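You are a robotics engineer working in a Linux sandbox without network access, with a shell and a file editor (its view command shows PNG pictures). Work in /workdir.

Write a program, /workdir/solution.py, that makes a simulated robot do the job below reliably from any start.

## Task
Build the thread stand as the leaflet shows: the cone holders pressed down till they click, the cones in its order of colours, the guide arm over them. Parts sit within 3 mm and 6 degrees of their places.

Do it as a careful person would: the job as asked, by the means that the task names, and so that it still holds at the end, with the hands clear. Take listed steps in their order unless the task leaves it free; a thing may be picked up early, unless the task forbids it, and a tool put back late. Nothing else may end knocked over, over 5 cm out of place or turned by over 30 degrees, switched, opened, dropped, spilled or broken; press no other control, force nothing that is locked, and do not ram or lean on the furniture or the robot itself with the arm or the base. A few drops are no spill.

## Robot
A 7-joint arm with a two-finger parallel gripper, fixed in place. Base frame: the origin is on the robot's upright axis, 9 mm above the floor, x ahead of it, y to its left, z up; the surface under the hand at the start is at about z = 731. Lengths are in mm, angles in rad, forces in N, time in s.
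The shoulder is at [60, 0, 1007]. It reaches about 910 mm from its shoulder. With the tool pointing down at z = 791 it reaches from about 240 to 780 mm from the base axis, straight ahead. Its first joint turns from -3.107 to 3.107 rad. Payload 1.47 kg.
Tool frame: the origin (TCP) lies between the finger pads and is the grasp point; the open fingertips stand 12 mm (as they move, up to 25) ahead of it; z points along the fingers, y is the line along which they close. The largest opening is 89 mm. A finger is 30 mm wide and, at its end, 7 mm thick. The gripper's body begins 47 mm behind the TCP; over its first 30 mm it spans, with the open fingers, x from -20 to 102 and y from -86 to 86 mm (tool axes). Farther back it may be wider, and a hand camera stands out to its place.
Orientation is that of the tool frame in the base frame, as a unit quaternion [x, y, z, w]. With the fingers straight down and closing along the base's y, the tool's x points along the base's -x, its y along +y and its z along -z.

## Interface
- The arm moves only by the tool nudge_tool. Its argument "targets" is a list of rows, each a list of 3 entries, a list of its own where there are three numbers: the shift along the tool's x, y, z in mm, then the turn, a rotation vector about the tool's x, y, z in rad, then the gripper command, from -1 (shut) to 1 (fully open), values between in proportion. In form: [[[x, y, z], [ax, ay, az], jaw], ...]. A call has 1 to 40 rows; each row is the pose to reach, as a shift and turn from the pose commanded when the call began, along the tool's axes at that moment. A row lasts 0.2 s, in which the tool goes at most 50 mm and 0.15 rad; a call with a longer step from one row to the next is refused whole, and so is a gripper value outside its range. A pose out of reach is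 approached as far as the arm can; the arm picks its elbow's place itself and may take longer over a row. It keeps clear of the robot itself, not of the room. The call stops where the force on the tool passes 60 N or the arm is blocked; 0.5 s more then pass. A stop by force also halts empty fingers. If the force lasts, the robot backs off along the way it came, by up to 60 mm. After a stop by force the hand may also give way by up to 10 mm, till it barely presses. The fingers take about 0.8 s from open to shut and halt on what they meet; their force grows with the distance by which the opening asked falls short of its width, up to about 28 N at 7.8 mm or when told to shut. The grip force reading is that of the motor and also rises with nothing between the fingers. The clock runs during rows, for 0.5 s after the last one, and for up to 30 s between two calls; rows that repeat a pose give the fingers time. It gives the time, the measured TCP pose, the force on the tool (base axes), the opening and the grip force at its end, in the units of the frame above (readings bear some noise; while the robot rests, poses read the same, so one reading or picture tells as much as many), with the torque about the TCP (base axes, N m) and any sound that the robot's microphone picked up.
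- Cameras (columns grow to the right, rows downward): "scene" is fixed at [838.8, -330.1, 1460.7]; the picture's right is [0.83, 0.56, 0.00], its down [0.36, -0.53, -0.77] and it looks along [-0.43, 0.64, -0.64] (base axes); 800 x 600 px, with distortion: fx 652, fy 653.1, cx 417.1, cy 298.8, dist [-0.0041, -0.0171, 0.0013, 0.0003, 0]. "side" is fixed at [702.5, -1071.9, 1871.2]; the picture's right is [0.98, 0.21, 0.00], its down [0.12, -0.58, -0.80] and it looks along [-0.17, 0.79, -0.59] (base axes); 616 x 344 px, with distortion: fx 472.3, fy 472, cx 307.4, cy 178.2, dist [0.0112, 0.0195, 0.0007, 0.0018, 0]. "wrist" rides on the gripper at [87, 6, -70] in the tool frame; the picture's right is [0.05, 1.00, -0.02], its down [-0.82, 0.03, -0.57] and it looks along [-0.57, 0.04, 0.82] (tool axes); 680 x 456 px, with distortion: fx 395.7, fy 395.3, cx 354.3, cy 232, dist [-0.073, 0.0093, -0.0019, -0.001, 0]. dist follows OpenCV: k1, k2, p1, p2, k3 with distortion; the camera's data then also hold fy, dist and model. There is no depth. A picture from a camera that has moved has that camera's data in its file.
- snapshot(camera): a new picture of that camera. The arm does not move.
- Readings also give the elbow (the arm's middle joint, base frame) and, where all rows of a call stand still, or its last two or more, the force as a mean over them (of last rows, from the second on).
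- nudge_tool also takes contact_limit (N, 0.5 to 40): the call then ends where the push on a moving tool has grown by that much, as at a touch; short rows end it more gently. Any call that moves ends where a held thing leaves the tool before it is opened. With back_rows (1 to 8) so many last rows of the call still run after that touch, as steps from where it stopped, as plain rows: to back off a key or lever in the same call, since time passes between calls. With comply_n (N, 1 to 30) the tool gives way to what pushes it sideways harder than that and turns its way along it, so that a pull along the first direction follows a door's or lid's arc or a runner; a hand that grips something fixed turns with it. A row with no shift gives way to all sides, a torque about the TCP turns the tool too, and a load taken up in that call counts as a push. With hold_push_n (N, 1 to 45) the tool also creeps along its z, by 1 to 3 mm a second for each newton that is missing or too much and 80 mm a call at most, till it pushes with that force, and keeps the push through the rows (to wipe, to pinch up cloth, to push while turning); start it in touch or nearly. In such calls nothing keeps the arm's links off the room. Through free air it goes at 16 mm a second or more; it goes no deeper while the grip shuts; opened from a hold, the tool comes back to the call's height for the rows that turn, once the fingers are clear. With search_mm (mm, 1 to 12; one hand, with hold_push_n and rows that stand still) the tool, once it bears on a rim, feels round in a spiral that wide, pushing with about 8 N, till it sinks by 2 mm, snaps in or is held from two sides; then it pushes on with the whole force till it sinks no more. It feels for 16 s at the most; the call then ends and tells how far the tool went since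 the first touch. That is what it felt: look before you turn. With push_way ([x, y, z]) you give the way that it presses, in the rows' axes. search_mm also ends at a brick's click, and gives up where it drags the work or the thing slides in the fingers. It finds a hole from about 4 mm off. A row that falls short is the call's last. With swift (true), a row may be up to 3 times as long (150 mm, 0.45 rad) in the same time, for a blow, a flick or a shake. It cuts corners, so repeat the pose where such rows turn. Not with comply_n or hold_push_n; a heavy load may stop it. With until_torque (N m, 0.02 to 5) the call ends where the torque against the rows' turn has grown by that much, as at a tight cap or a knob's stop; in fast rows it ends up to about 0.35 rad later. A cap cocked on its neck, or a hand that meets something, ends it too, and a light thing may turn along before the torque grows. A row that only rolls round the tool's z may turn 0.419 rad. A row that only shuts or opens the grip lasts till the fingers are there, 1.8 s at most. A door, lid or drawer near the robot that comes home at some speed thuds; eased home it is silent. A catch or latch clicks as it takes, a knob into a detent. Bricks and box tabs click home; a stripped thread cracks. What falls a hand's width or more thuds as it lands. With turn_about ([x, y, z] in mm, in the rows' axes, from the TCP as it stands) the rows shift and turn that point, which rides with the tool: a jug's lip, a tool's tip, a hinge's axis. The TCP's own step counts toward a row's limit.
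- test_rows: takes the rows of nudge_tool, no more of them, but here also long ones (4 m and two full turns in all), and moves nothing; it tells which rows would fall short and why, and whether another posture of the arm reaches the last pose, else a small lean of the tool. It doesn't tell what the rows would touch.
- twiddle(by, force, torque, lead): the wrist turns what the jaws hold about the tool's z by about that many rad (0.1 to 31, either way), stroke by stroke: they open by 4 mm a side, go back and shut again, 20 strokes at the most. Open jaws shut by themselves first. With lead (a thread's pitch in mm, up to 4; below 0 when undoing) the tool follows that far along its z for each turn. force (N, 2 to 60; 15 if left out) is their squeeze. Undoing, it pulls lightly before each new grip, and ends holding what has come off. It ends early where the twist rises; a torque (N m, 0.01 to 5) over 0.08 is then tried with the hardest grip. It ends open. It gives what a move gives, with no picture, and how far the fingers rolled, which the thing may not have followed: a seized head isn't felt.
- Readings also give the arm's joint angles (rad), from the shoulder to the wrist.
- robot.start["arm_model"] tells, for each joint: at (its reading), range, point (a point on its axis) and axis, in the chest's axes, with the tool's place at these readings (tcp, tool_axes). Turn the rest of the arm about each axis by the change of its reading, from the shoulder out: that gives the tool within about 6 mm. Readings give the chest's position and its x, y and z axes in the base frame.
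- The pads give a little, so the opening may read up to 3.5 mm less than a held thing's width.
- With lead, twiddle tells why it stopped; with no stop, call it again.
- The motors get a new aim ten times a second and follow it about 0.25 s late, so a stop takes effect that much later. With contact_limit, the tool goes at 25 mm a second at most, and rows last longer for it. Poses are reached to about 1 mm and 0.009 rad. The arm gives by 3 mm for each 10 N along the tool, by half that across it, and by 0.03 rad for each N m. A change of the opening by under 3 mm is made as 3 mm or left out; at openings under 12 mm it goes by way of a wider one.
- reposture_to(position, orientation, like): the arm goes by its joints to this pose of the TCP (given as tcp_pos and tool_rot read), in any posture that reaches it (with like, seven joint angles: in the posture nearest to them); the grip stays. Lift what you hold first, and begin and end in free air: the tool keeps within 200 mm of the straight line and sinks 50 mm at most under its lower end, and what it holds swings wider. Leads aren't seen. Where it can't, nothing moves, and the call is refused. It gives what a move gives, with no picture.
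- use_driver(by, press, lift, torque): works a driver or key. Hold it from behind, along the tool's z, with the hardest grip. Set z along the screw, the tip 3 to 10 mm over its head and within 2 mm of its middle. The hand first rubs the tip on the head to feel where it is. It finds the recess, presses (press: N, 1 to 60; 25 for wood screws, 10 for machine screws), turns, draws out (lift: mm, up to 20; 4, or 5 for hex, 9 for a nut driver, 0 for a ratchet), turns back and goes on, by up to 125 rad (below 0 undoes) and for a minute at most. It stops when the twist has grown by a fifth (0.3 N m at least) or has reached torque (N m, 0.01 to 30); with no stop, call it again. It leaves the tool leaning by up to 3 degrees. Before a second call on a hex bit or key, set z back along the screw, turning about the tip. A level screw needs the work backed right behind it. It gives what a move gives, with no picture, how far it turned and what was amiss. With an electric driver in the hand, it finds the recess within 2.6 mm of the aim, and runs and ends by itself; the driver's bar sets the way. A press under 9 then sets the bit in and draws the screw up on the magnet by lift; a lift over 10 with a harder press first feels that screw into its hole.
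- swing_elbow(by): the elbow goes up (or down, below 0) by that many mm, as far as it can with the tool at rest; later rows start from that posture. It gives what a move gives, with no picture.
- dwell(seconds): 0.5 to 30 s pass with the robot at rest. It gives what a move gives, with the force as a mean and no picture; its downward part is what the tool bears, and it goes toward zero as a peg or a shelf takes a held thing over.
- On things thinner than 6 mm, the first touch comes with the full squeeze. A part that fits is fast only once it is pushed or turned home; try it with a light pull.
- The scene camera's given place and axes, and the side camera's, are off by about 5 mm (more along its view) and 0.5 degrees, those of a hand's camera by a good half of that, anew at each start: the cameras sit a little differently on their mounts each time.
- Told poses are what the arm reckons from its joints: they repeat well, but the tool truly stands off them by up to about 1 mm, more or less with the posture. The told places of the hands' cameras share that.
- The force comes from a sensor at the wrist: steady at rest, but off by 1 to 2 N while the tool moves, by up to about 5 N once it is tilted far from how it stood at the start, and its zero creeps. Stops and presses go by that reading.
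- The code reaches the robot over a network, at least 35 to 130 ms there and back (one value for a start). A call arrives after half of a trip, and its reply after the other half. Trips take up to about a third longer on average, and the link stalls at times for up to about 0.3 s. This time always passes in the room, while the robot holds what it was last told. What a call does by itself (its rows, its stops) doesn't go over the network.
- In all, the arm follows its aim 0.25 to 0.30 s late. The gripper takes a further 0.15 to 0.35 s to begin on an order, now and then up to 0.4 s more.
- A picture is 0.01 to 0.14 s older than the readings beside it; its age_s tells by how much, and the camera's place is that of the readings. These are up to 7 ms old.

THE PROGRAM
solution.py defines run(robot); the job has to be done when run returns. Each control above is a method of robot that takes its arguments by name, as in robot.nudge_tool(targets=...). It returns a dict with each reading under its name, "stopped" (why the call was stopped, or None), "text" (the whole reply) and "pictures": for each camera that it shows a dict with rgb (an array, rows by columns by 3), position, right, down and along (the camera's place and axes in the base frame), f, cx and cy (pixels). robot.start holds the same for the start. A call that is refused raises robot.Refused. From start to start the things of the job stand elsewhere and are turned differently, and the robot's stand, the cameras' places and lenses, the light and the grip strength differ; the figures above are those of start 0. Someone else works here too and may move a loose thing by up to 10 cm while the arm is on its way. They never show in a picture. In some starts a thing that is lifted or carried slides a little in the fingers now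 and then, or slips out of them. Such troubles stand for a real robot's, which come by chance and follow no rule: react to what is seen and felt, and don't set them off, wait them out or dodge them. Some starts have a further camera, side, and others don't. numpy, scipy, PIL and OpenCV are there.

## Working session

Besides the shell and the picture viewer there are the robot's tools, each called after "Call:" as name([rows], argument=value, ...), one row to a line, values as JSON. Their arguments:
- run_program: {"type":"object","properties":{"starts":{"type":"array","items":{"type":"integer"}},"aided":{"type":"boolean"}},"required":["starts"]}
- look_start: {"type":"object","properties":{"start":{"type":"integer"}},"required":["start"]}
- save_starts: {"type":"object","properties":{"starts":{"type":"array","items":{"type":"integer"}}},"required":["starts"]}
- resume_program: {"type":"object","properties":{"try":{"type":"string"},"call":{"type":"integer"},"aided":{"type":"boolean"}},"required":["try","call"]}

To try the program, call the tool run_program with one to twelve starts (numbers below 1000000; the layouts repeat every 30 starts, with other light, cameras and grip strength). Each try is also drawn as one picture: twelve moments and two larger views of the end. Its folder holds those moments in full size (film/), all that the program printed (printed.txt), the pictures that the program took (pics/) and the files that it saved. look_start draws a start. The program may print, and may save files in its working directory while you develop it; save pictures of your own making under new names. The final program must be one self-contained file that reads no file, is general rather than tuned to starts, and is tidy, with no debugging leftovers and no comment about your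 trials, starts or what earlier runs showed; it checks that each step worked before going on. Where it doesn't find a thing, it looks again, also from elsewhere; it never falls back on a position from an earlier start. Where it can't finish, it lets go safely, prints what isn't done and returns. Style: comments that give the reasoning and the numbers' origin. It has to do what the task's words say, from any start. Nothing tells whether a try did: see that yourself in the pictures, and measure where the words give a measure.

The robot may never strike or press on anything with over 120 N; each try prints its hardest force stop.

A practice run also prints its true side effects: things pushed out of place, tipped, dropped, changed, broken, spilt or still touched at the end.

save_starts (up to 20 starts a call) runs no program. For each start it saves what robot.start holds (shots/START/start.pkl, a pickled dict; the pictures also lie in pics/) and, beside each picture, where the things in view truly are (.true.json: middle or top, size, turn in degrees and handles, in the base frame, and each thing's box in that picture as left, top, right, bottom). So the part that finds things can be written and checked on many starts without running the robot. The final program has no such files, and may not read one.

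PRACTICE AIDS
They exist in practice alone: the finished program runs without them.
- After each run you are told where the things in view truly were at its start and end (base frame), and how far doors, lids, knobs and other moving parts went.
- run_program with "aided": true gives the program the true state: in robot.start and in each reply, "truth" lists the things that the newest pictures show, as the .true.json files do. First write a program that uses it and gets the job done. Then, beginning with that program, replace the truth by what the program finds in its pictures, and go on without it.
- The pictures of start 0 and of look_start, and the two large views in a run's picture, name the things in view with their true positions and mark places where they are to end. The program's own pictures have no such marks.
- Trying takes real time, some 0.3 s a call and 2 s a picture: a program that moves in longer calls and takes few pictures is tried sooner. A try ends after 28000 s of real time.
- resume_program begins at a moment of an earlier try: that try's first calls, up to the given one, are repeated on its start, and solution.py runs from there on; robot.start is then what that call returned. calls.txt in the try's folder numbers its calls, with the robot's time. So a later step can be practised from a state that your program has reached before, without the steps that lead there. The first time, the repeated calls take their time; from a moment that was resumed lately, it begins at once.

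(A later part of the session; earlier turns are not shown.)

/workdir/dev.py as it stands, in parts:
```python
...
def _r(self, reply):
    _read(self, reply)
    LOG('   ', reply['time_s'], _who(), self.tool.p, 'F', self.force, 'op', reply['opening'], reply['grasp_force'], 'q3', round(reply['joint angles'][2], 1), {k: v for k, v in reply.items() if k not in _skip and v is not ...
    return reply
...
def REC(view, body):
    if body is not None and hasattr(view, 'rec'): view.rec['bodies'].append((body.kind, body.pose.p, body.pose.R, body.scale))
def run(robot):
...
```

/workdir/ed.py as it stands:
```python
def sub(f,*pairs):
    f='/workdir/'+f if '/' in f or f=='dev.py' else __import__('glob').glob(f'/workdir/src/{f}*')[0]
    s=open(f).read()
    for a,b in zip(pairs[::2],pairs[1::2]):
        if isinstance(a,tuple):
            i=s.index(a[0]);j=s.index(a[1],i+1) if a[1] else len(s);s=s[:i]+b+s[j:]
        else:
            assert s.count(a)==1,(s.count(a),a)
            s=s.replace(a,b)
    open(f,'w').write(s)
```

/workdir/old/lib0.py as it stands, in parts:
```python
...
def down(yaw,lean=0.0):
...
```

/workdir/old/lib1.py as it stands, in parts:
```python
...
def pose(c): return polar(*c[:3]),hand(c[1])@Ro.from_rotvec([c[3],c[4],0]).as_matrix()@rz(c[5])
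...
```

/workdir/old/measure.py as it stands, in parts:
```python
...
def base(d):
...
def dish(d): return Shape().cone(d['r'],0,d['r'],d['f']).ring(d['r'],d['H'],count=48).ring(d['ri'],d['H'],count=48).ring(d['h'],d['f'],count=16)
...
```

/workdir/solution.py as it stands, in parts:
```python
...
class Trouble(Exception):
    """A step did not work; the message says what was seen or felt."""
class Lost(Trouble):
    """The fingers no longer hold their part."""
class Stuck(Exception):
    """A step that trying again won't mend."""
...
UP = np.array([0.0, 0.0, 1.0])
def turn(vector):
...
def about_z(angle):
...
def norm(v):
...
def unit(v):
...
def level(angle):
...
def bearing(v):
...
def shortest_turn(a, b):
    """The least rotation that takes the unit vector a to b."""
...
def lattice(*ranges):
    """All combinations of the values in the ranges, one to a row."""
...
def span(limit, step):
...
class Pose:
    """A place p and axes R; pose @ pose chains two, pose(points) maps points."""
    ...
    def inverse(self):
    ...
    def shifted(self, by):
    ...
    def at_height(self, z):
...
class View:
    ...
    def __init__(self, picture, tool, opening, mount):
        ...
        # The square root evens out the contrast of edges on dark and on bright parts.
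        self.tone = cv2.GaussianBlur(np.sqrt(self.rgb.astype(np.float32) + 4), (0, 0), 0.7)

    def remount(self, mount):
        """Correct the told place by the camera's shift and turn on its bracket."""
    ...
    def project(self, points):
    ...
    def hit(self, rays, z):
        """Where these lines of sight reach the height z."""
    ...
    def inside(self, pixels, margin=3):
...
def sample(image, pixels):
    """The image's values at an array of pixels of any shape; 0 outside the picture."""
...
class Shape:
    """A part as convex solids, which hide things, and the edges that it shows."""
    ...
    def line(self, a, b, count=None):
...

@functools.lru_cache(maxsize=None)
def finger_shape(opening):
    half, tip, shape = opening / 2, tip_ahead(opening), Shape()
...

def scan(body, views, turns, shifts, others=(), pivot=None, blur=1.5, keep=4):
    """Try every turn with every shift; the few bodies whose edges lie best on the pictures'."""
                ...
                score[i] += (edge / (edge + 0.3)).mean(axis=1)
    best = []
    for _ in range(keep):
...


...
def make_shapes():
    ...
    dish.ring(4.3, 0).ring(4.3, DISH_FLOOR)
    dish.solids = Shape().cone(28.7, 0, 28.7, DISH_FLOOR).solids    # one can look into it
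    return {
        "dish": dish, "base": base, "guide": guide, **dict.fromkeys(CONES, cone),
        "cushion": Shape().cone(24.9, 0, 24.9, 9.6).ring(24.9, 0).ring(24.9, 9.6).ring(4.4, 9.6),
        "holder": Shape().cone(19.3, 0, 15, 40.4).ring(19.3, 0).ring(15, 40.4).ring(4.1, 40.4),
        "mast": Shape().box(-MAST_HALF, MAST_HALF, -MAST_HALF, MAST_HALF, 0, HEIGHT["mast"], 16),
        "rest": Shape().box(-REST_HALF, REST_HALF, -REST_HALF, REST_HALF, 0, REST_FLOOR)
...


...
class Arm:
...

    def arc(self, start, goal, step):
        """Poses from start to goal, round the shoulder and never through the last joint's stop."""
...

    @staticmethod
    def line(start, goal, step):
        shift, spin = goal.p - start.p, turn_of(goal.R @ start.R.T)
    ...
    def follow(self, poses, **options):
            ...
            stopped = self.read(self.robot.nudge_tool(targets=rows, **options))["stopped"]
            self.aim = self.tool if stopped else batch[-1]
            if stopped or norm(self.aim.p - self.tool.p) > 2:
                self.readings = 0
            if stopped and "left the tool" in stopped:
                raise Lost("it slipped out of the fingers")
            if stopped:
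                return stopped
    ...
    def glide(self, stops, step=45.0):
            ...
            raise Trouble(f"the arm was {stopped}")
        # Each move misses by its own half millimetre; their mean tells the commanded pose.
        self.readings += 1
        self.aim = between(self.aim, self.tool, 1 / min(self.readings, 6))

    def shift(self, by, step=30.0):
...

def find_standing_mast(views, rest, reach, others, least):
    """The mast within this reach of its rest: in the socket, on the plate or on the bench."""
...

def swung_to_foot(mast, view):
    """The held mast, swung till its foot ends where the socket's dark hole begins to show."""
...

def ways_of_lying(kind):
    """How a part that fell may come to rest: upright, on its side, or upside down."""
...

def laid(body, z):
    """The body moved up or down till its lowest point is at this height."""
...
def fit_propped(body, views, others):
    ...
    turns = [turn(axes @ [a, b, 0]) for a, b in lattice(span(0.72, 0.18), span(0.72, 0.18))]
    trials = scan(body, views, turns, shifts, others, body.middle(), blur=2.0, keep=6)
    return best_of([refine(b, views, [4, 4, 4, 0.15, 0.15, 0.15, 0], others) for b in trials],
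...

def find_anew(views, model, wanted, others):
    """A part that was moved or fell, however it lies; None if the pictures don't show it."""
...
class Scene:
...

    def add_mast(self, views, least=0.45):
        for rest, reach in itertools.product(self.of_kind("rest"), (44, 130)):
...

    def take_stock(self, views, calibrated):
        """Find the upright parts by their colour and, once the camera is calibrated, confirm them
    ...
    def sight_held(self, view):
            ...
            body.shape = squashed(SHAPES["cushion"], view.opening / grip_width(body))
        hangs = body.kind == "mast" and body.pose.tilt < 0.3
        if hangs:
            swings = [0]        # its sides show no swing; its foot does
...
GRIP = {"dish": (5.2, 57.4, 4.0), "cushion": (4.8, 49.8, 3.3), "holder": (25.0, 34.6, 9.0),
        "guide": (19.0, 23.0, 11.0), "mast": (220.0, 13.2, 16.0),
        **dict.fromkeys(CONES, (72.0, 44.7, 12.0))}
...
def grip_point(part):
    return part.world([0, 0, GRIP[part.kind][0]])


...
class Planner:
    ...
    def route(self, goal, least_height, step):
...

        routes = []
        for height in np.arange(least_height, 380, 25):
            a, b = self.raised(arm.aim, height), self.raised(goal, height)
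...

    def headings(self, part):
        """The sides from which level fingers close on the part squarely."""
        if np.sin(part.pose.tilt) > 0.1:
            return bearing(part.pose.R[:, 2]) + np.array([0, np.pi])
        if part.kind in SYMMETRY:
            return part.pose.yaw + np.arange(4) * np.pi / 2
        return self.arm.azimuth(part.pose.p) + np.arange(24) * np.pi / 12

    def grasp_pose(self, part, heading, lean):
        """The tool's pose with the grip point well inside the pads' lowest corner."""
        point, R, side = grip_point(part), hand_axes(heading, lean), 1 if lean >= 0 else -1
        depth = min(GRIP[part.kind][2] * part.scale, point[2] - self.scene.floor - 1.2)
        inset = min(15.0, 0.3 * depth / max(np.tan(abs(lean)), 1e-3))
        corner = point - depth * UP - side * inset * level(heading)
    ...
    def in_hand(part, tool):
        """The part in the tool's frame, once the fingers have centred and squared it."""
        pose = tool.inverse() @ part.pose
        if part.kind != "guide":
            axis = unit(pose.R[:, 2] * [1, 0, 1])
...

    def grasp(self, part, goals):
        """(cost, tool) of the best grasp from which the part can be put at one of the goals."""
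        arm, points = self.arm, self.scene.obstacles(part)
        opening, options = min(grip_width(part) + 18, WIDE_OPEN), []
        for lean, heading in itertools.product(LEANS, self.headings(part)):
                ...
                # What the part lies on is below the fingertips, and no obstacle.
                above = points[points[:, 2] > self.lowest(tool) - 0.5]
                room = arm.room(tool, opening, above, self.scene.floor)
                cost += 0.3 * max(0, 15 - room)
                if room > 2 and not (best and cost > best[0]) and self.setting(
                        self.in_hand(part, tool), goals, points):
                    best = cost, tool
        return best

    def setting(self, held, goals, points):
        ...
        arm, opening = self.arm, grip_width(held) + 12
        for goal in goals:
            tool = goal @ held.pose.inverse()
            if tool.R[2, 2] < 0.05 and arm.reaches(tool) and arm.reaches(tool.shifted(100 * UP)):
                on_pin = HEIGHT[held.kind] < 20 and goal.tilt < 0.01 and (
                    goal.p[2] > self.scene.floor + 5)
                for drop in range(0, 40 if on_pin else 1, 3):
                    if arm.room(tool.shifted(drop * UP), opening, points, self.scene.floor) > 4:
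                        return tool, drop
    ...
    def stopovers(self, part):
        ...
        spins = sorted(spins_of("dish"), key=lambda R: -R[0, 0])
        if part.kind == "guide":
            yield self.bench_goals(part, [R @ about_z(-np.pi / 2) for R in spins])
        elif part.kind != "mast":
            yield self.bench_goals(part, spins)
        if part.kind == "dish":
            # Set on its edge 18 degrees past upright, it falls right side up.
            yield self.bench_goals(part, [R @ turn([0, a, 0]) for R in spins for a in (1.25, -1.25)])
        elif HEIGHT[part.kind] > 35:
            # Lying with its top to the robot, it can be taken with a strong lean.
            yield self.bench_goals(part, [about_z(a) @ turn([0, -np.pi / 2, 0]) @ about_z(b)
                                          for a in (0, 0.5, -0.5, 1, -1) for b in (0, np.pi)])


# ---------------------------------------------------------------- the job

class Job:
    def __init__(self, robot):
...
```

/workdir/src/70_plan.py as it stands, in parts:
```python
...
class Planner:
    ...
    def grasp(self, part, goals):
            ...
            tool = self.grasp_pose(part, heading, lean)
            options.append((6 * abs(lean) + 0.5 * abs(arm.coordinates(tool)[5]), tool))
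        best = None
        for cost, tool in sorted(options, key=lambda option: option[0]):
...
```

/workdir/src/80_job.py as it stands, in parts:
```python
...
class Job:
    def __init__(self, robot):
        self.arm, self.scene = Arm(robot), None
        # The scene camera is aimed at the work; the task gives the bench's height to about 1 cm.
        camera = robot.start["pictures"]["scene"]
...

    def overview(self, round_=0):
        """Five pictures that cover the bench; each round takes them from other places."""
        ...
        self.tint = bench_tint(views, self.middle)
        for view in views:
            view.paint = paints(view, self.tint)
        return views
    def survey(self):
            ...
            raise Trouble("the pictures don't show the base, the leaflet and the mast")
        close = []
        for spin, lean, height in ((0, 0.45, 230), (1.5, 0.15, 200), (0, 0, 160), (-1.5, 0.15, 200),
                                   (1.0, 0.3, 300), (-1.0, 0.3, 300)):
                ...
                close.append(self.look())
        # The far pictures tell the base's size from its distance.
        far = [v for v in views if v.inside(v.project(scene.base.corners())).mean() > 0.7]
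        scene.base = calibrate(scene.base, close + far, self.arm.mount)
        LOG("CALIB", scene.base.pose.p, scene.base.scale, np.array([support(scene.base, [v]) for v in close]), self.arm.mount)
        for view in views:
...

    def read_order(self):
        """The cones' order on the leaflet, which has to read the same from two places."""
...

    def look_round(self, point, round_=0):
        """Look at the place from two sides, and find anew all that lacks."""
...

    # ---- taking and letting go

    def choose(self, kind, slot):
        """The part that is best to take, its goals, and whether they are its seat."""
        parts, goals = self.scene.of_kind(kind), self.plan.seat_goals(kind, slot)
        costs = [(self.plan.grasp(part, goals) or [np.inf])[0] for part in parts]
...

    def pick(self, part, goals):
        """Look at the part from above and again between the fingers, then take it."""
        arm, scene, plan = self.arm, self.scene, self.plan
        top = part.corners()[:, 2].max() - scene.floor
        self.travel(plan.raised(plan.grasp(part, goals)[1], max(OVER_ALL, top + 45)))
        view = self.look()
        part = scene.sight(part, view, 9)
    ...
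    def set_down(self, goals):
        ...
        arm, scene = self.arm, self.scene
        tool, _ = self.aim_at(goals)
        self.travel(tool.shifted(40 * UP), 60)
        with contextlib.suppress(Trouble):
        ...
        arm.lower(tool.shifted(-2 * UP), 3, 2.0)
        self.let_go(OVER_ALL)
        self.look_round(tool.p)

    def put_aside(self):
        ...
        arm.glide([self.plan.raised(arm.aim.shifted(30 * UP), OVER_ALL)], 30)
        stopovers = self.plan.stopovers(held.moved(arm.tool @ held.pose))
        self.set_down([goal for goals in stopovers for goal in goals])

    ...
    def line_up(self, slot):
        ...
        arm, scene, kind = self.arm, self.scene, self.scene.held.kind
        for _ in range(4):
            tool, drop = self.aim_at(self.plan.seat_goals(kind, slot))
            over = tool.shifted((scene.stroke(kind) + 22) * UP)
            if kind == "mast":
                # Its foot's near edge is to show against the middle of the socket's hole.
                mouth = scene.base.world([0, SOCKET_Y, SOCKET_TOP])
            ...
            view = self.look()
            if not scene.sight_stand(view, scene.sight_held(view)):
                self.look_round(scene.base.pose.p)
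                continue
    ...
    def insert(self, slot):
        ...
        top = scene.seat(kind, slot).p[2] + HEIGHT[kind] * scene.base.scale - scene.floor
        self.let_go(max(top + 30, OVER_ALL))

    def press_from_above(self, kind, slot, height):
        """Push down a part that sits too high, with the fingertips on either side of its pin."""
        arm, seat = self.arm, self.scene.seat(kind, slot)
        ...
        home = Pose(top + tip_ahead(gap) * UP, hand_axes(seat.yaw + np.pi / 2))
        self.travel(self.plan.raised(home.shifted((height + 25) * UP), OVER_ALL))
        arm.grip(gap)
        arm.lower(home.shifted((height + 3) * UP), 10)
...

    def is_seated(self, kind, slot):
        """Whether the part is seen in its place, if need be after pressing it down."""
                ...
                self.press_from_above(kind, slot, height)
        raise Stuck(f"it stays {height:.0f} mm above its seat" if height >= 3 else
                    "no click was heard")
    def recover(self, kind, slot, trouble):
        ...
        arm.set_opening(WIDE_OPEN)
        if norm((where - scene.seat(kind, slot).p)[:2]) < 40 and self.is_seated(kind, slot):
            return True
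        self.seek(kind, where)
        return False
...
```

```bash
cd /workdir && python3 - <<'E'
from ed import sub
sub('30','''    dish.solids = Shape().cone(28.7, 0, 28.7, DISH_FLOOR).solids    # one can look into it
    return {
        "dish": dish, "base": base, "guide": guide, **dict.fromkeys(CONES, cone),
''','''    upturned = copy.copy(dish)
    dish.solids = Shape().cone(28.7, 0, 28.7, DISH_FLOOR).solids    # one can look into it
    square = (-MAST_HALF, MAST_HALF) * 2
    fallen = Shape().box(*square, 0, HEIGHT["mast"], 5).frame(*square, 0, 5)
    for x, y in lattice(square[:2], square[:2]):
        fallen.line((x, y, 0), (x, y, HEIGHT["mast"]), 24)
    return {
        "dish": dish, "base": base, "guide": guide, **dict.fromkeys(CONES, cone),
        "upturned dish": upturned, "fallen mast": fallen,
''','Shape().box(-MAST_HALF, MAST_HALF, -MAST_HALF, MAST_HALF, 0, HEIGHT["mast"], 16)','Shape().box(*square, 0, HEIGHT["mast"], 16)')
sub('40',
('    def arc(','    @staticmethod\n    def line'),'''    def arc(self, start, goal, step, inward=0.0):
        """Poses from start to goal, round the shoulder and never through the last joint's stop.
        The middle of the way is drawn inward by so many mm."""
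        a, b = self.coordinates(start), self.coordinates(goal)
        d = np.abs(b - a)
        length = norm([d[0] + 2 * inward, max(a[0], b[0]) * d[1], d[2]])
        steps = max(1, int(np.ceil(max(length / step, (d[1] + norm(d[3:])) / 0.13))))
        way = np.linspace(a, b, steps + 1)
        way[:, 0] -= inward * np.sin(np.linspace(0, np.pi, steps + 1))
        return [Pose(self.place(*c[:3]), hand_axes(c[1]) @ turn([c[3], c[4], 0]) @ about_z(c[5]))
                for c in way[1:]]

''',
'''    @functools.lru_cache(maxsize=None)
    def hand_shape''','''    def awkward(self, tool):
        """Whether the hand bends sideways or up from the forearm, which may turn the wrist over."""
        forearm = self.posture(tool)[3]
        return tool.R[:, 2] @ unit(np.cross(np.cross(UP, forearm), forearm)) < 0.2

    def twisted(self):
        """Whether the wrist has turned over or the elbow has sunk."""
        return (abs(self.reply["joint angles"][4]) > 1.5
                or norm(self.posture(self.tool)[1] - self.reply["elbow"]) > 150)

    @functools.lru_cache(maxsize=None)
    def hand_shape''',
'''        # Each move misses by its own half millimetre; their mean tells the commanded pose.
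        self.readings += 1
        self.aim = between(self.aim, self.tool, 1 / min(self.readings, 6))
''','''        # Each move misses by its own half millimetre; their mean tells the commanded pose.
        self.readings += 1
        self.aim = between(self.aim, self.tool, 1 / min(self.readings, 6))
''',
'''            self.aim = self.tool if stopped else batch[-1]
            if stopped or norm(self.aim.p - self.tool.p) > 2:
                self.readings = 0
            if stopped and "left the tool" in stopped:
                raise Lost("it slipped out of the fingers")
''','''            miss = norm(batch[-1].p - self.tool.p)
            short = miss > 6 and "out of reach" in self.reply["text"]
            self.aim = self.tool if stopped or short else batch[-1]
            if stopped or miss > 2:
                self.readings = 0
            if stopped and "left the tool" in stopped:
                raise Lost("it slipped out of the fingers")
            if short and not stopped:
                raise Trouble("the arm fell short of its goal")
''')
sub('50',('def ways_of_lying(','def laid('),'''def ways_of_lying(model):
    """How a part that fell may come to rest: upright, on its side, or upside down."""
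    # The taper tips a lying cone or holder by 6 degrees. Upside down, the guide arm rests on its
    # cap and on its bar, which makes 22 degrees.
    tilts = {"cushion": [0, np.pi / 2], "dish": [0, np.pi / 2, np.pi], "rest": [0],
             "guide": [0, np.pi - 0.39]}.get(model.kind, [0, np.pi / 2 + 0.1, np.pi])
    ways = [laid(model.moved(Pose(R=turn([tilt, 0, 0]))), model.pose.p[2]) for tilt in tilts]
    if model.kind == "dish":
        ways[-1].shape = SHAPES["upturned dish"]
    return ways


''',
('def find_anew(',None),'''def at_rest(body, floor, others):
    """Whether the body could lie like this: in nothing, and on the bench or against something."""
    skin = body.world(np.vstack(body.shape.skin))
    heights = skin[:, 2] - floor
    gap = min(min(o.distance(skin).min(), body.distance(o.world(np.vstack(o.shape.skin))).min())
              for o in others)
    middle = body.middle()
    twin = any(o.kind == body.kind and norm(o.middle() - middle) < 7 for o in others)
    borne = heights.min() < 2 and norm(np.ptp(skin[heights < 2], axis=0)) > 8
    return heights.min() > -2.5 and gap > -4 and not twin and (gap < 5 or borne)


def find_anew(views, model, wanted, others):
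    """A part that was moved or fell, however it lies; None if the pictures don't show it."""
    floor, hits = model.pose.p[2], []
    # It may lie on top of anything, so only what could pass for it is left out of the search.
    alike = [o for o in others if PAINT.get(o.kind, "white") == PAINT[model.kind]]
    for lying, view in itertools.product(ways_of_lying(model), views):
        yaws = yaws_of("guide" if np.sin(lying.pose.tilt) > 0.1 else model.kind)
        hits += [(score, body, view) for score, body in spot(view, lying, yaws, wanted, alike)[:3]]
    hits.sort(key=lambda hit: -hit[0])
    best, merit = None, 0.4
    # Lying level is the likelier, so a propped fit has to be clearly the better one.
    for fit, count, handicap in ((fit_level, 10, 0.0), (fit_propped, 5, 0.06)):
        for _, body, view in hits[:count] if merit < 0.72 else ():
            showing = [view] + [v for v in views
                                if v is not view and v.inside(v.project(body.middle()))]
            near = in_the_way(body, showing, others)
            body = fit(body, showing, near)
            LOG("   anew", fit.__name__, _, body.middle(), body.pose.tilt, support(body, showing, near), at_rest(body, floor, others))
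            if support(body, showing, near) - handicap > merit and at_rest(body, floor, others):
                best, merit = body, support(body, showing, near) - handicap
    return best


def long_edges(view, wanted, floor, others):
    """The picture's longest straight edges on the bench, as the lines of sight to their ends."""
    grey = np.clip(15 * view.tone.mean(axis=2), 0, 255).astype(np.uint8)
    known = np.zeros_like(grey)
    for body in (fingers(view.tool, view.opening), *others):
        mask = body.silhouette(view)
        inner = cv2.erode(mask, np.ones((9, 9))) * (body.kind == "base")
        known |= cv2.dilate(mask, np.ones((7, 7))) - inner
    lines = cv2.HoughLinesP(cv2.Canny(grey, 12, 30) * (1 - known), 1, np.pi / 360, 35,
                            minLineLength=45, maxLineGap=4)
    ends = sorted(np.reshape([] if lines is None else lines, (-1, 2, 2)),
                  key=lambda pair: -norm(pair[1] - pair[0]))
    return [rays for rays in map(view.rays, ends)
            if wanted(view.hit(rays, floor).mean(axis=0))][:14]


def find_fallen_mast(views, model, wanted, others):
    """The mast as it lies or leans, sought along long straight edges; None if there is none."""
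    floor, half, length = model.pose.p[2], MAST_HALF * model.scale, HEIGHT["mast"] * model.scale
    trials = []
    for view in views:
        for rays in long_edges(view, wanted, floor, others):
            # The edge's ends may be at any heights, as long as one end of the mast is down.
            heights = 2 * half + np.arange(0, 170, 3.0)
            a, b = (view.hit(rays[[i]], floor + lattice(heights, heights)[:, [i]]) for i in (0, 1))
            way, spare = unit(b - a), length - norm(b - a)
            lowest = np.minimum(a[:, 2], b[:, 2]) - spare * np.abs(way[:, 2]) - floor
            points = a[:, None] + np.linspace(0, 1, 16)[:, None] * (b - a)[:, None]
            score = 100.0 * ((lowest < 35) & (spare > -10))
            for other in views:
                pixels = other.project(points)
                score += edge_likeness(other, pixels, unit(pixels[:, -1:] - pixels[:, :1]), 1.5)
            for i in {0, score.argmax()}:
                side = unit(np.cross(UP, way[i]))
                R = np.column_stack([side, np.cross(way[i], side), way[i]])
                mast = Body("mast", Pose((a[i] + b[i] - length * way[i]) / 2, R), model.scale,
                            SHAPES["fallen mast"])
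                shifts = lattice(span(2 * half, half / 3), [-half], span(abs(spare[i]) / 2 + 9, 3))
                trials += scan(mast, views, [np.eye(3)], shifts @ R.T, keep=1)
    trials.sort(key=lambda mast: -support(mast, views))
    trials = [refine(mast, views, [4, 4, 3, 0.02, 0.02, 0.03, 0], others) for mast in trials[:10]]
    trials = [mast for mast in trials if at_rest(mast, floor, others)]
    [LOG("   fallen", m.middle(), m.pose.tilt, support(m, views, others)) for m in trials[:4]]
    return best_of(trials, views, others) if trials else None


''',
('def find_standing_mast(','def swung_to_foot('),'''def find_standing_mast(views, model, reach, others):
    """The mast upright within this reach of the model: on its rest's plate or on the bench."""
    shifts = lattice(span(reach, 2), span(reach, 2), [0])
    for rest in (o for o in others if o.kind == "rest"):
        on_plate = np.abs(rest.own(model.pose.p + shifts)).max(axis=1) < REST_HALF
        shifts[on_plate, 2] = REST_FLOOR * rest.scale
    views = [v for v in views if v.inside(v.project(model.middle()))]
    if not views:
        return None
    # It mirrors the bench, so only its edges show it.
    trials = scan(model, views, [about_z(a) for a in span(0.65, 0.26)], shifts, keep=6)
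    mast = best_of([refine(b, views, [2, 2, 0, 0, 0, 0.2, 0], others) for b in trials], views, others)
    LOG("STANDING", mast.pose.p, mast.pose.p - model.pose.p, np.degrees(mast.pose.yaw), support(mast, views, others))
    return mast


''')
sub('25',('def scan(','    best = []'),'''def edge_likeness(view, pixels, along, blur):
    """How much each row of pixels looks like an edge that runs the given way, 0 to 1."""
    if blur not in view.slopes:
        view.slopes[blur] = np.gradient(cv2.GaussianBlur(view.tone, (0, 0), blur), axis=(0, 1))
    slope_y, slope_x = view.slopes[blur]
    edge = blur * norm(sample(slope_x, pixels) * along[..., 1:]
                       - sample(slope_y, pixels) * along[..., :1])
    return (edge / (edge + 0.3)).mean(axis=1)


def scan(body, views, turns, shifts, others=(), pivot=None, blur=1.5, keep=4):
    """Try every turn with every shift; the few bodies whose edges lie best on the pictures'."""
    pivot = body.pose.p if pivot is None else pivot
    turned = [body.moved(Pose(pivot + R @ (body.pose.p - pivot), R @ body.pose.R)) for R in turns]
    score = np.zeros((len(turns), len(shifts)))
    for view, (i, trial) in itertools.product(views, enumerate(turned)):
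        edges = trial.edges_in(view, others)
        if len(edges):
            pixels = view.project(trial.world(edges[:, :3]) + shifts[:, None])
            score[i] += edge_likeness(view, pixels, trial.trace(view, edges)[1], blur)
''')
sub('10','''(0, 0), 0.7)
''','''(0, 0), 0.7)
        self.slopes, self.paint = {}, {}
''')
sub('50','trials = scan(body, views, turns, shifts, others, body.middle(), blur=2.0, keep=6)','trials = scan(body, views, turns, shifts, (), body.middle(), blur=2.0, keep=6)')
sub('60',('    def add_mast(','    def take_stock('),'''    def add_mast(self, views, least=0.45, dropped_at=None):
        """Find the mast: standing by its rest, or, given where it was last, anywhere."""
        model, others = self.model("mast"), self.bodies()
        places = [(rest.pose, reach) for rest in self.of_kind("rest") for reach in (44, 130)]
        finds = []
        if dropped_at is not None:
            places.append((Pose(dropped_at).at_height(self.floor), 90))
            finds.append(find_fallen_mast(views, model, self.on_bench, others))
        finds += [find_standing_mast(views, model.moved(at), reach, others) for at, reach in places]
        mast = best_of([*filter(None, finds), model], views, others)
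        if support(mast, views, others) > least:
            top = mast.world(HEIGHT["mast"] * UP)
            # It fell on its foot and toppled away from there.
            if not self.stands(mast) and norm(top - dropped_at) < norm(mast.pose.p - dropped_at):
                mast = mast.moved(Pose(top, mast.pose.R @ turn([np.pi, 0, 0])))
            self.loose.append(mast)

''',
'''        hangs = body.kind == "mast" and body.pose.tilt < 0.3
''','''        if body.shape is SHAPES["fallen mast"]:
            return body         # it points at the camera, so nothing can be measured
        hangs = body.kind == "mast"
''')
sub('70','''"guide": (19.0, 23.0, 11.0), "mast": (220.0, 13.2, 16.0),''','''"guide": (19.0, 23.0, 11.0), "mast": (220.0, 12.8, 16.0),''',
'''    return part.world([0, 0, GRIP[part.kind][0]])
''','''    # A fallen mast is taken nearer its middle, or its weight would swing it in the fingers.
    return part.world([0, 0, 155 if part.shape is SHAPES["fallen mast"] else GRIP[part.kind][0]])
''',
('        routes = []\n','    def headings('),'''        routes, enough = [], min(30, max(room(goal) - 2, 15))
        # A load is carried round the mast rather than high over it.
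        middle = (arm.radius(arm.aim.p) + arm.radius(goal.p)) / 2
        detours = [d for d in (60, 120, 180) if scene.held and middle - d > 330
                   and norm((goal.p - arm.aim.p)[:2]) > d]
        for height, inward in itertools.product(np.arange(least_height, 380, 25), [0] + detours):
            a, b = self.raised(arm.aim, height), self.raised(goal, height)
            across = [a] + [self.raised(tool, height) for tool in arm.arc(a, b, 0.9 * step, inward)]
            routes.append((min(map(room, across)), across + [goal]))
            if routes[-1][0] > enough:
                break
        LOG("ROUTE", height, inward, max(r[0] for r in routes))
        return max(routes, key=lambda route: route[0])[1]

''',
('        if np.sin(part.pose.tilt) > 0.1:\n            return bearing','        return self.arm.azimuth(part'),'''        if part.kind in SYMMETRY:
            normals = [side * axis for axis in part.pose.R.T[:2] for side in (1, -1)]
            most_level = min(abs(n[2]) for n in normals)
            return [bearing(n) + np.pi / 2 for n in normals if abs(n[2]) < most_level + 0.2]
        if np.sin(part.pose.tilt) > 0.1:
            return bearing(part.pose.R[:, 2]) + np.array([0, np.pi])
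''',
'depth = min(GRIP[part.kind][2] * part.scale, point[2] - self.scene.floor - 1.2)','depth = min(GRIP[part.kind][2] * part.scale, point[2] - self.scene.floor - 1.2)',
'inset = min(15.0, 0.3 * depth / max(np.tan(abs(lean)), 1e-3))','inset = min(15.0, 0.3 * max(depth, 1) / max(np.tan(abs(lean)), 1e-3))',
('        pose = tool.inverse() @ part.pose\n','    def grasp(self'),'''        R, across = tool.R.T @ part.pose.R, np.array([0.0, -1.0, 0.0])
        if part.kind == "guide":
            normal = max((side * axis for axis in R.T[:2] for side in (1, -1)), key=across.dot)
            R = shortest_turn(normal, across) @ R
        else:
            axis = unit(R[:, 2] * [1, 0, 1])
            R = np.column_stack([np.cross(across, axis), across, axis])
        point = tool.inverse()(grip_point(part)) * [1, 0, 1]
        return part.moved(Pose(point - grip_point(part.moved(Pose(R=R))), R))

''',
'''                above = points[points[:, 2] > self.lowest(tool) - 0.5]
''','''                above = with_it[with_it[:, 2] > self.lowest(tool) - 0.5]
''',
'''        opening, options = min(''','''        with_it = self.scene.obstacles() if part.shape is SHAPES["fallen mast"] else points
        opening, options = min(''',
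'''            options.append((6 * abs(lean) + 0.5 * abs(arm.coordinates(tool)[5]), tool))
''','''            roll = arm.coordinates(tool)[5]
            options.append((6 * abs(lean) + 0.5 * abs(roll) + 3 * arm.awkward(tool), tool))
''',
'''                if room > 2 and not (best and cost > best[0]) and self.setting(
                        self.in_hand(part, tool), goals, points):
                    best = cost, tool
''','''                if room < 2 or best and cost > best[0]:
                    continue
                setting = self.setting(self.in_hand(part, tool), goals, points)
                cost += 3 * arm.awkward(setting[0]) if setting else np.inf
                if cost < (best[0] if best else np.inf):
                    best = cost, tool
''',
'''        for goal in goals:
            tool = goal @ held.pose.inverse()
            if tool.R[2, 2] < 0.05 and arm.reaches(tool) and arm.reaches(tool.shifted(100 * UP)):
                on_pin = HEIGHT[held.kind] < 20 and goal.tilt < 0.01 and (
                    goal.p[2] > self.scene.floor + 5)
                for drop in range(0, 40 if on_pin else 1, 3):
''','''        pairs = [(goal @ held.pose.inverse(), goal) for goal in goals]
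        pairs = [pair for pair in pairs if pair[0].R[2, 2] < 0.05]
        for tool, goal in sorted(pairs, key=lambda pair: arm.awkward(pair[0])):
            if arm.reaches(tool) and arm.reaches(tool.shifted(100 * UP)):
                on_edge = HEIGHT[held.kind] < 35 and goal.tilt > 1
                on_pin = HEIGHT[held.kind] < 20 and goal.p[2] > self.scene.floor + 12
                for drop in range(0, 19 if on_edge else 40 if on_pin else 1, 3):
''',
('        if part.kind == "guide":\n            yield self.bench',None),'''        if part.kind == "guide":
            spins = [R @ about_z(-np.pi / 2) for R in spins]
        if part.shape is not SHAPES["fallen mast"]:
            yield self.bench_goals(part, spins)
        if part.kind in ("dish", "guide"):
            # Let go on its edge 18 degrees past upright, it falls right side up.
            yield self.bench_goals(part, [R @ turn(1.25 * level(a)) for R in spins for a in
                                          ((0,) if part.kind == "guide" else (1.571, -1.571))])
        elif part.kind != "cushion":
            # Lying with its top to the robot, it can be taken with a strong lean.
            yield self.bench_goals(part, [about_z(a) @ turn([0, -np.pi / 2, 0]) @ about_z(b)
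                                          for a in (0, 0.5, -0.5, 1, -1, 1.5, -1.5)
                                          for b in (0, np.pi)])


''')
sub('80','''    def overview(self, round_=0):''','''    def untwist(self):
        """Bring the arm back to its plain posture if strong leans have turned it out of it."""
        arm = self.arm
        if arm.twisted():
            with contextlib.suppress(Trouble):
                self.rise()
            azimuth = arm.azimuth(arm.tool.p)
            arm.repose(Pose(arm.place(450, azimuth, max(arm.tool.p[2], self.scene.floor + 420)),
                            hand_axes(azimuth)))

    def overview(self, round_=0):''',
('''        close = []
        for spin''','''        for view in views:
            view.remount'''),'''        # The far pictures tell the base's size from its distance.
        far = [v for v in views if v.inside(v.project(scene.base.corners())).mean() > 0.7]
        self.calibrate(far)
''',
'''    def read_order(self):''','''    def calibrate(self, far):
        """Look at the base from four sides, and from more till one fit suits the pictures."""
        arm, scene, close = self.arm, self.scene, []
        for spin, lean, height in ((0, 0.45, 230), (1.5, 0.15, 200), (0, 0, 160), (-1.5, 0.15, 200),
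                                   (1.0, 0.3, 300), (-1.0, 0.3, 300), (0.4, 0.2, 320), (0, 0.5, 330)):
            goal = Pose(scene.base.pose([0, 20, height]),
                        hand_axes(scene.base.pose.yaw + np.pi / 2 + spin, lean))
            if arm.reaches(goal) and arm.room(goal, WIDE_OPEN, scene.obstacles(), scene.floor) > 25:
                self.travel(goal)
                close.append(self.look())
                if len(close) >= 4:
                    scene.base = calibrate(scene.base, close + far, arm.mount)
                    LOG("CALIB", scene.base.pose.p, scene.base.scale, np.array([support(scene.base, [v]) for v in close]), self.arm.mount)
                    if support(scene.base, close) > 0.55:
                        return
        if support(scene.base, close) < 0.4:
            raise Trouble("the pictures of the base don't agree")

    def read_order(self):''',
('    def look_round(','    # ---- taking'),'''    def look_round(self, point):
        """Look at the place from three sides, and find anew all that lacks."""
        arm, scene, views = self.arm, self.scene, []
        self.untwist()
        self.searches += 1
        radius = np.clip(arm.radius(point) - 30, 350, 660)
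        for side in range(3):
            out, aside, _ = 95 * level(2 * np.pi / 3 * side + self.searches)
            azimuth = arm.azimuth(point) + aside / radius
            goal = Pose(arm.place(radius + out, azimuth, scene.floor + 330),
                        hand_axes(azimuth, 0.5 - out / 400))
            while arm.room(goal, WIDE_OPEN, scene.obstacles(), scene.floor, scene.held) < 30:
                goal = goal.shifted(20 * UP)
            self.travel(self.plan.raised(goal, 0))
            views.append(self.look())
        self.update(views, point)

    def update(self, views, point):
        scene = self.scene
        scene.find_stand(views)
        scene.forget_gone(views)
        for kind in filter(scene.lacking, COUNT):
            if kind == "mast":
                scene.add_mast(views, dropped_at=point)
                part = (scene.of_kind("mast") or [None])[0]  # LOG
            else:
                part = find_anew(views, scene.model(kind), scene.on_bench, scene.bodies())
                scene.loose += [part] if part else []
            LOG("ANEW", kind, part and (part.middle(), part.pose.tilt)); [REC(v, part) for v in views]

    def seek(self, kind, point):
        """Look for a part round this place, then all over the bench."""
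        self.look_round(point)
        if self.scene.lacking(kind):
            self.update(self.overview(self.searches), point)

''',
'''        self.arm, self.scene = Arm(robot), None
''','''        self.arm, self.scene, self.plan, self.tint = Arm(robot), None, None, None
        self.searches = 0       # each search looks from other places than the one before
''',
('        parts, goals = self.scene.of_kind(kind)','    def pick('),'''        scene, plan = self.scene, self.plan
        parts, goals = scene.of_kind(kind), plan.seat_goals(kind, slot)
        # What has fallen on the stand is in the way of the others.
        on_stand = [part for part in parts if scene.base.distance(part.corners()).min() < 15
                    and not scene.stands(part)]
        for choice in (on_stand, parts):
            costs = [(plan.grasp(part, goals) or [np.inf])[0] for part in choice]
            if min(costs, default=np.inf) < np.inf:
                return choice[int(np.argmin(costs))], goals, True
            for part in choice:
                for stopover in plan.stopovers(part):
                    if plan.grasp(part, stopover):
                        return part, stopover, False
        scene.loose = [part for part in scene.loose if part not in parts]    # to be sought again
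        raise Trouble("it lies where the hand can't take it" if parts else "no picture shows it")

''',
'''        top = part.corners()[:, 2].max() - scene.floor
''','''        top = part.corners()[:, 2].max() - scene.floor
        self.untwist()
''',
('''        tool, _ = self.aim_at(goals)
        self.travel(tool.shifted(40''','''        self.let_go(OVER_ALL)
        self.look_round'''),'''        tool, drop = self.aim_at(goals)
        self.travel(tool.shifted(40 * UP), 60)
        with contextlib.suppress(Trouble):
            scene.sight_held(self.look())
            tool, drop = self.aim_at(goals)
        self.travel(tool.shifted(20 * UP), 20)
        arm.lower(tool.shifted((drop or -2) * UP), 3, 2.0)
''',
'''        stopovers = self.plan.stopovers(held.moved(arm.tool @ held.pose))
''','''        self.untwist()
        stopovers = self.plan.stopovers(held.moved(arm.tool @ held.pose))
''',
'''        for _ in range(4):
            tool, drop = self.aim_at(self.plan.seat_goals(kind, slot))''','''        for attempt in range(4):
            tool, drop = self.aim_at(self.plan.seat_goals(kind, slot))''',
'''            if kind == "mast":
                # Its foot's''','''            if scene.held.shape is SHAPES["mast"]:
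                # Its foot's''',
'''            if not scene.sight_stand(view, scene.sight_held(view)):
''','''            # A hand that leans far may not see the stand, which is then measured from above.
            if not scene.sight_stand(view, scene.sight_held(view)) and attempt == 0:
''',
'''        self.travel(self.plan.raised(home.shifted((height + 25) * UP), OVER_ALL))
''','''        self.untwist()
        self.travel(self.plan.raised(home.shifted((height + 25) * UP), OVER_ALL))
''',
('    def is_seated(','        raise Stuck(f"it stays'),'''    def face_seat(self, kind, slot):
        """Go to where the camera has a plain view of the seat."""
        seat = self.scene.seat(kind, slot)
        place = seat.p + (HEIGHT[kind] * self.scene.base.scale + 70) * UP
        self.untwist()
        self.travel(self.plan.raised(Pose(place, hand_axes(seat.yaw + np.pi / 2, 0.1)), OVER_ALL))

    def is_seated(self, kind, slot):
        """Whether the part is seen in its place, if need be after pressing it down."""
        scene = self.scene
        for attempt in range(3):
            view = self.look()
            scene.sight_stand(view, Body(kind, scene.seat(kind, slot), scene.base.scale))
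            height = scene.height_over_seat(kind, slot, view)
            if height is None:
                return False
            if height < 3 and (kind != "holder" or self.clicked()):
                scene.add_built(kind, slot, view)
                return True
            if attempt < 2:
                self.press_from_above(kind, slot, height)
''',
'''        if norm((where - scene.seat(kind, slot).p)[:2]) < 40 and self.is_seated(kind, slot):
            return True
''','''        if norm((where - scene.seat(kind, slot).p)[:2]) < 40:
            self.face_seat(kind, slot)
            if self.is_seated(kind, slot):
                return True
''',
'''        self.let_go(max(top + 30, OVER_ALL))
''','''        self.let_go(max(top + 30, OVER_ALL))
        if tool.R[2, 2] > -0.85:
            self.face_seat(kind, slot)
''')
sub('dev.py',"'q3', round(reply['joint angles'][2], 1),","'q3', '%.1f/%.1f' % (reply['joint angles'][2], reply['joint angles'][4]),",
"view.rec['bodies'].append((body.kind,","view.rec['bodies'].append((body.kind,")
E
cat > drop.py <<'E'

# ======== DEV: forced drops ========
DROP_P = dict(dish=0.4, cushion=0.4, holder=0.3, gold=0.3, rust=0.3, navy=0.3, mast=1.0, guide=0.7)
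_pending, _rng, _truth, _seen = [], [], {}, set()
_mount, _follow2, _look2, _LOG = Job.mount, Arm.follow, Arm.look, LOG
def _m(self, kind, slot):
    if not _rng: _rng.append(np.random.default_rng(int(abs(self.middle[0]) * 1000 + SEED)))
    _pending[:] = [_rng[0].uniform(0.15, 0.97)] * int(_rng[0].random() < DROP_P[kind])
    return _mount(self, kind, slot)
def _f2(self, poses, **k):
    if _pending and 'line_up' in [f.name for f in _tb.extract_stack()]:
        n = max(2, int(_pending.pop() * (len(poses) - 4)))
        _follow2(self, poses[:n - 1]); self.set_opening(self.opening + 30)
        try: _follow2(self, poses[n - 1:n + 3])
        except Lost: pass
        LOG('DROP', self.tool.p)
        raise Lost('dropped')
    return _follow2(self, poses, **k)
def _l2(self):
    snap = self.robot.snapshot
    class R:
        def snapshot(_, **k):
            r = snap(**k); T = r.get('truth') or []
            T = T['things'] if isinstance(T, dict) else T
            _truth[len(_views)] = T
            return r
    robot, self.robot = self.robot, R()
    try: return _look2(self)
    finally: self.robot = robot
def LOG(*a):
    _LOG(*a)
    if a[0] == 'ANEW':
        S = {(tuple(int(x) for x in t['centre']), t.get('tilt')) for n in range(len(_views) - 3, len(_views)) for t in _truth.get(n, []) if a[1] in t['name'] and ('rest' in t['name']) == (a[1] == 'rest')}
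        if a[2]: S = sorted(S, key=lambda s: norm(np.array(s[0]) - a[2][0]))[:1]
        _LOG('TRUE', *S)
def print(*a):
    LOG('PRINT', *a)
    if a[0][:3] in ('Sto', 'The'): _bi.print(a[0][:70])
Job.mount, Arm.follow, Arm.look = _m, _f2, _l2
E
cat > mkd.sh <<'E'
cd /workdir; (cat src/*.py dev.py drop.py; echo "SEED = $1"; echo "$2") > solution.py; python3 -m py_compile solution.py
E
sh mkd.sh 1; python3 -m pyflakes solution.py 2>/dev/null | head; grep -n "def rise" -A8 src/80_job.py | head -3
```

```text
25:    def rise(self):
26-        """Up to where the joints may swing the hand freely, well above the mast."""
27-        if self.scene:
```

```bash
cd /workdir && ls && wc -l src/*.py solution.py && cat mk.sh mkd.sh drop.py dev.py
```

```text
__pycache__
dev.py
drop.py
e2.py
e3.py
e4.py
ease.py
ed.py
heldstat.py
lg.sh
mk.sh
mkd.sh
mke.sh
mont.py
off.py
old
pics
rep.py
runs
shots
slips.py
solution.py
src
start0
t10.py
t3.py
t4.py
t5.py
t6.py
t7.py
t8.py
t9.py
tr.py
v
    25 src/00_head.py
   143 src/10_view.py
   190 src/20_shape.py
    93 src/25_fit.py
   186 src/30_parts.py
   225 src/40_arm.py
   321 src/50_bench.py
   219 src/60_scene.py
   187 src/70_plan.py
   474 src/80_job.py
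  2138 solution.py
  4201 total
cd /workdir; cat src/*.py dev.py > solution.py; python3 -m py_compile solution.py
cd /workdir; (cat src/*.py dev.py drop.py; echo "SEED = $1"; echo "$2") > solution.py; python3 -m py_compile solution.py

# ======== DEV: forced drops ========
DROP_P = dict(dish=0.4, cushion=0.4, holder=0.3, gold=0.3, rust=0.3, navy=0.3, mast=1.0, guide=0.7)
_pending, _rng, _truth, _seen = [], [], {}, set()
_mount, _follow2, _look2, _LOG = Job.mount, Arm.follow, Arm.look, LOG
def _m(self, kind, slot):
    if not _rng: _rng.append(np.random.default_rng(int(abs(self.middle[0]) * 1000 + SEED)))
    _pending[:] = [_rng[0].uniform(0.15, 0.97)] * int(_rng[0].random() < DROP_P[kind])
    return _mount(self, kind, slot)
def _f2(self, poses, **k):
    if _pending and 'line_up' in [f.name for f in _tb.extract_stack()]:
        n = max(2, int(_pending.pop() * (len(poses) - 4)))
        _follow2(self, poses[:n - 1]); self.set_opening(self.opening + 30)
        try: _follow2(self, poses[n - 1:n + 3])
        except Lost: pass
        LOG('DROP', self.tool.p)
        raise Lost('dropped')
    return _follow2(self, poses, **k)
def _l2(self):
    snap = self.robot.snapshot
    class R:
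        def snapshot(_, **k):
            r = snap(**k); T = r.get('truth') or []
            T = T['things'] if isinstance(T, dict) else T
            _truth[len(_views)] = T
            return r
    robot, self.robot = self.robot, R()
    try: return _look2(self)
    finally: self.robot = robot
def LOG(*a):
    _LOG(*a)
    if a[0] == 'ANEW':
        S = {(tuple(int(x) for x in t['centre']), t.get('tilt')) for n in range(len(_views) - 3, len(_views)) for t in _truth.get(n, []) if a[1] in t['name'] and ('rest' in t['name']) == (a[1] == 'rest')}
        if a[2]: S = sorted(S, key=lambda s: norm(np.array(s[0]) - a[2][0]))[:1]
        _LOG('TRUE', *S)
def print(*a):
    LOG('PRINT', *a)
    if a[0][:3] in ('Sto', 'The'): _bi.print(a[0][:70])
Job.mount, Arm.follow, Arm.look = _m, _f2, _l2

# ======== DEV ========
import pickle as _pk, time as _tm, traceback as _tb, builtins as _bi
np.set_printoptions(precision=2, suppress=True, linewidth=200, legacy='1.25')
_log = open('log.txt', 'w'); _views = []
def LOG(*a): _bi.print(*[round(float(x), 3) if isinstance(x, (float, np.floating)) else x for x in a], file=_log, flush=True)
def print(*a): LOG('PRINT', *a); _bi.print(*a)
_look, _read, _run = Arm.look, Arm.read, run
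def _who(n=3): return '<'.join(f.name for f in _tb.extract_stack()[::-1] if f.name not in ('follow','look','run','move') and f.name[0] not in '_<')[:30]
def _l(self):
    v = _look(self)
    _views.append(dict(rgb=cv2.imencode('.png', v.rgb)[1], position=v.told.p, right=v.told.R[:, 0], down=v.told.R[:, 1], along=v.told.R[:, 2], f=v.focal[0], fy=v.focal[1], cx=v.centre[0], cy=v.centre[1], dist=v.dist, p=v.tool.p, R=v.tool.R, opening=v.opening, mount=self.mount.copy(), tag=_who(), bodies=[]))
    v.rec = _views[-1]; v.n = len(_views) - 1
    LOG('  VIEW', v.n, _who())
    return v
_skip = ('text','time_s','tcp_pos','tool_rot','ft_force','moment','opening','grasp_force','joint angles','elbow',"joints allow a turn about the tool's z of",'chest position','chest axes','truth','pictures','arm_model')
def _r(self, reply):
    _read(self, reply)
    LOG('   ', reply['time_s'], _who(), self.tool.p, 'F', self.force, 'op', reply['opening'], reply['grasp_force'], 'q3', '%.1f/%.1f' % (reply['joint angles'][2], reply['joint angles'][4]), {k: v for k, v in reply.items() if k not in _skip and v is not None and k != 'mean force' and k[:7] != 'stopped'} or '', (reply['stopped'] or '')[:52])
    return reply
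_follow = Arm.follow
def _f(self, poses, **k):
    r = _follow(self, poses, **k)
    if not r and norm(self.tool.p - poses[-1].p) > 1.2: LOG('      miss', self.tool.p - poses[-1].p)
    return r
Arm.look, Arm.read, Arm.follow = _l, _r, _f
def REC(view, body):
    if body is not None and hasattr(view, 'rec'): view.rec['bodies'].append((body.kind, body.pose.p, body.pose.R, body.scale))
def run(robot):
    t0 = _tm.time()
    try: _run(robot)
    except Exception as e: LOG('CRASH', _tb.format_exc()); _bi.print('CRASH', repr(e)[:150])
    finally:
        _pk.dump(_views, open('views.pkl', 'wb')); LOG('real', _tm.time() - t0, 'cpu', _tm.process_time())
```

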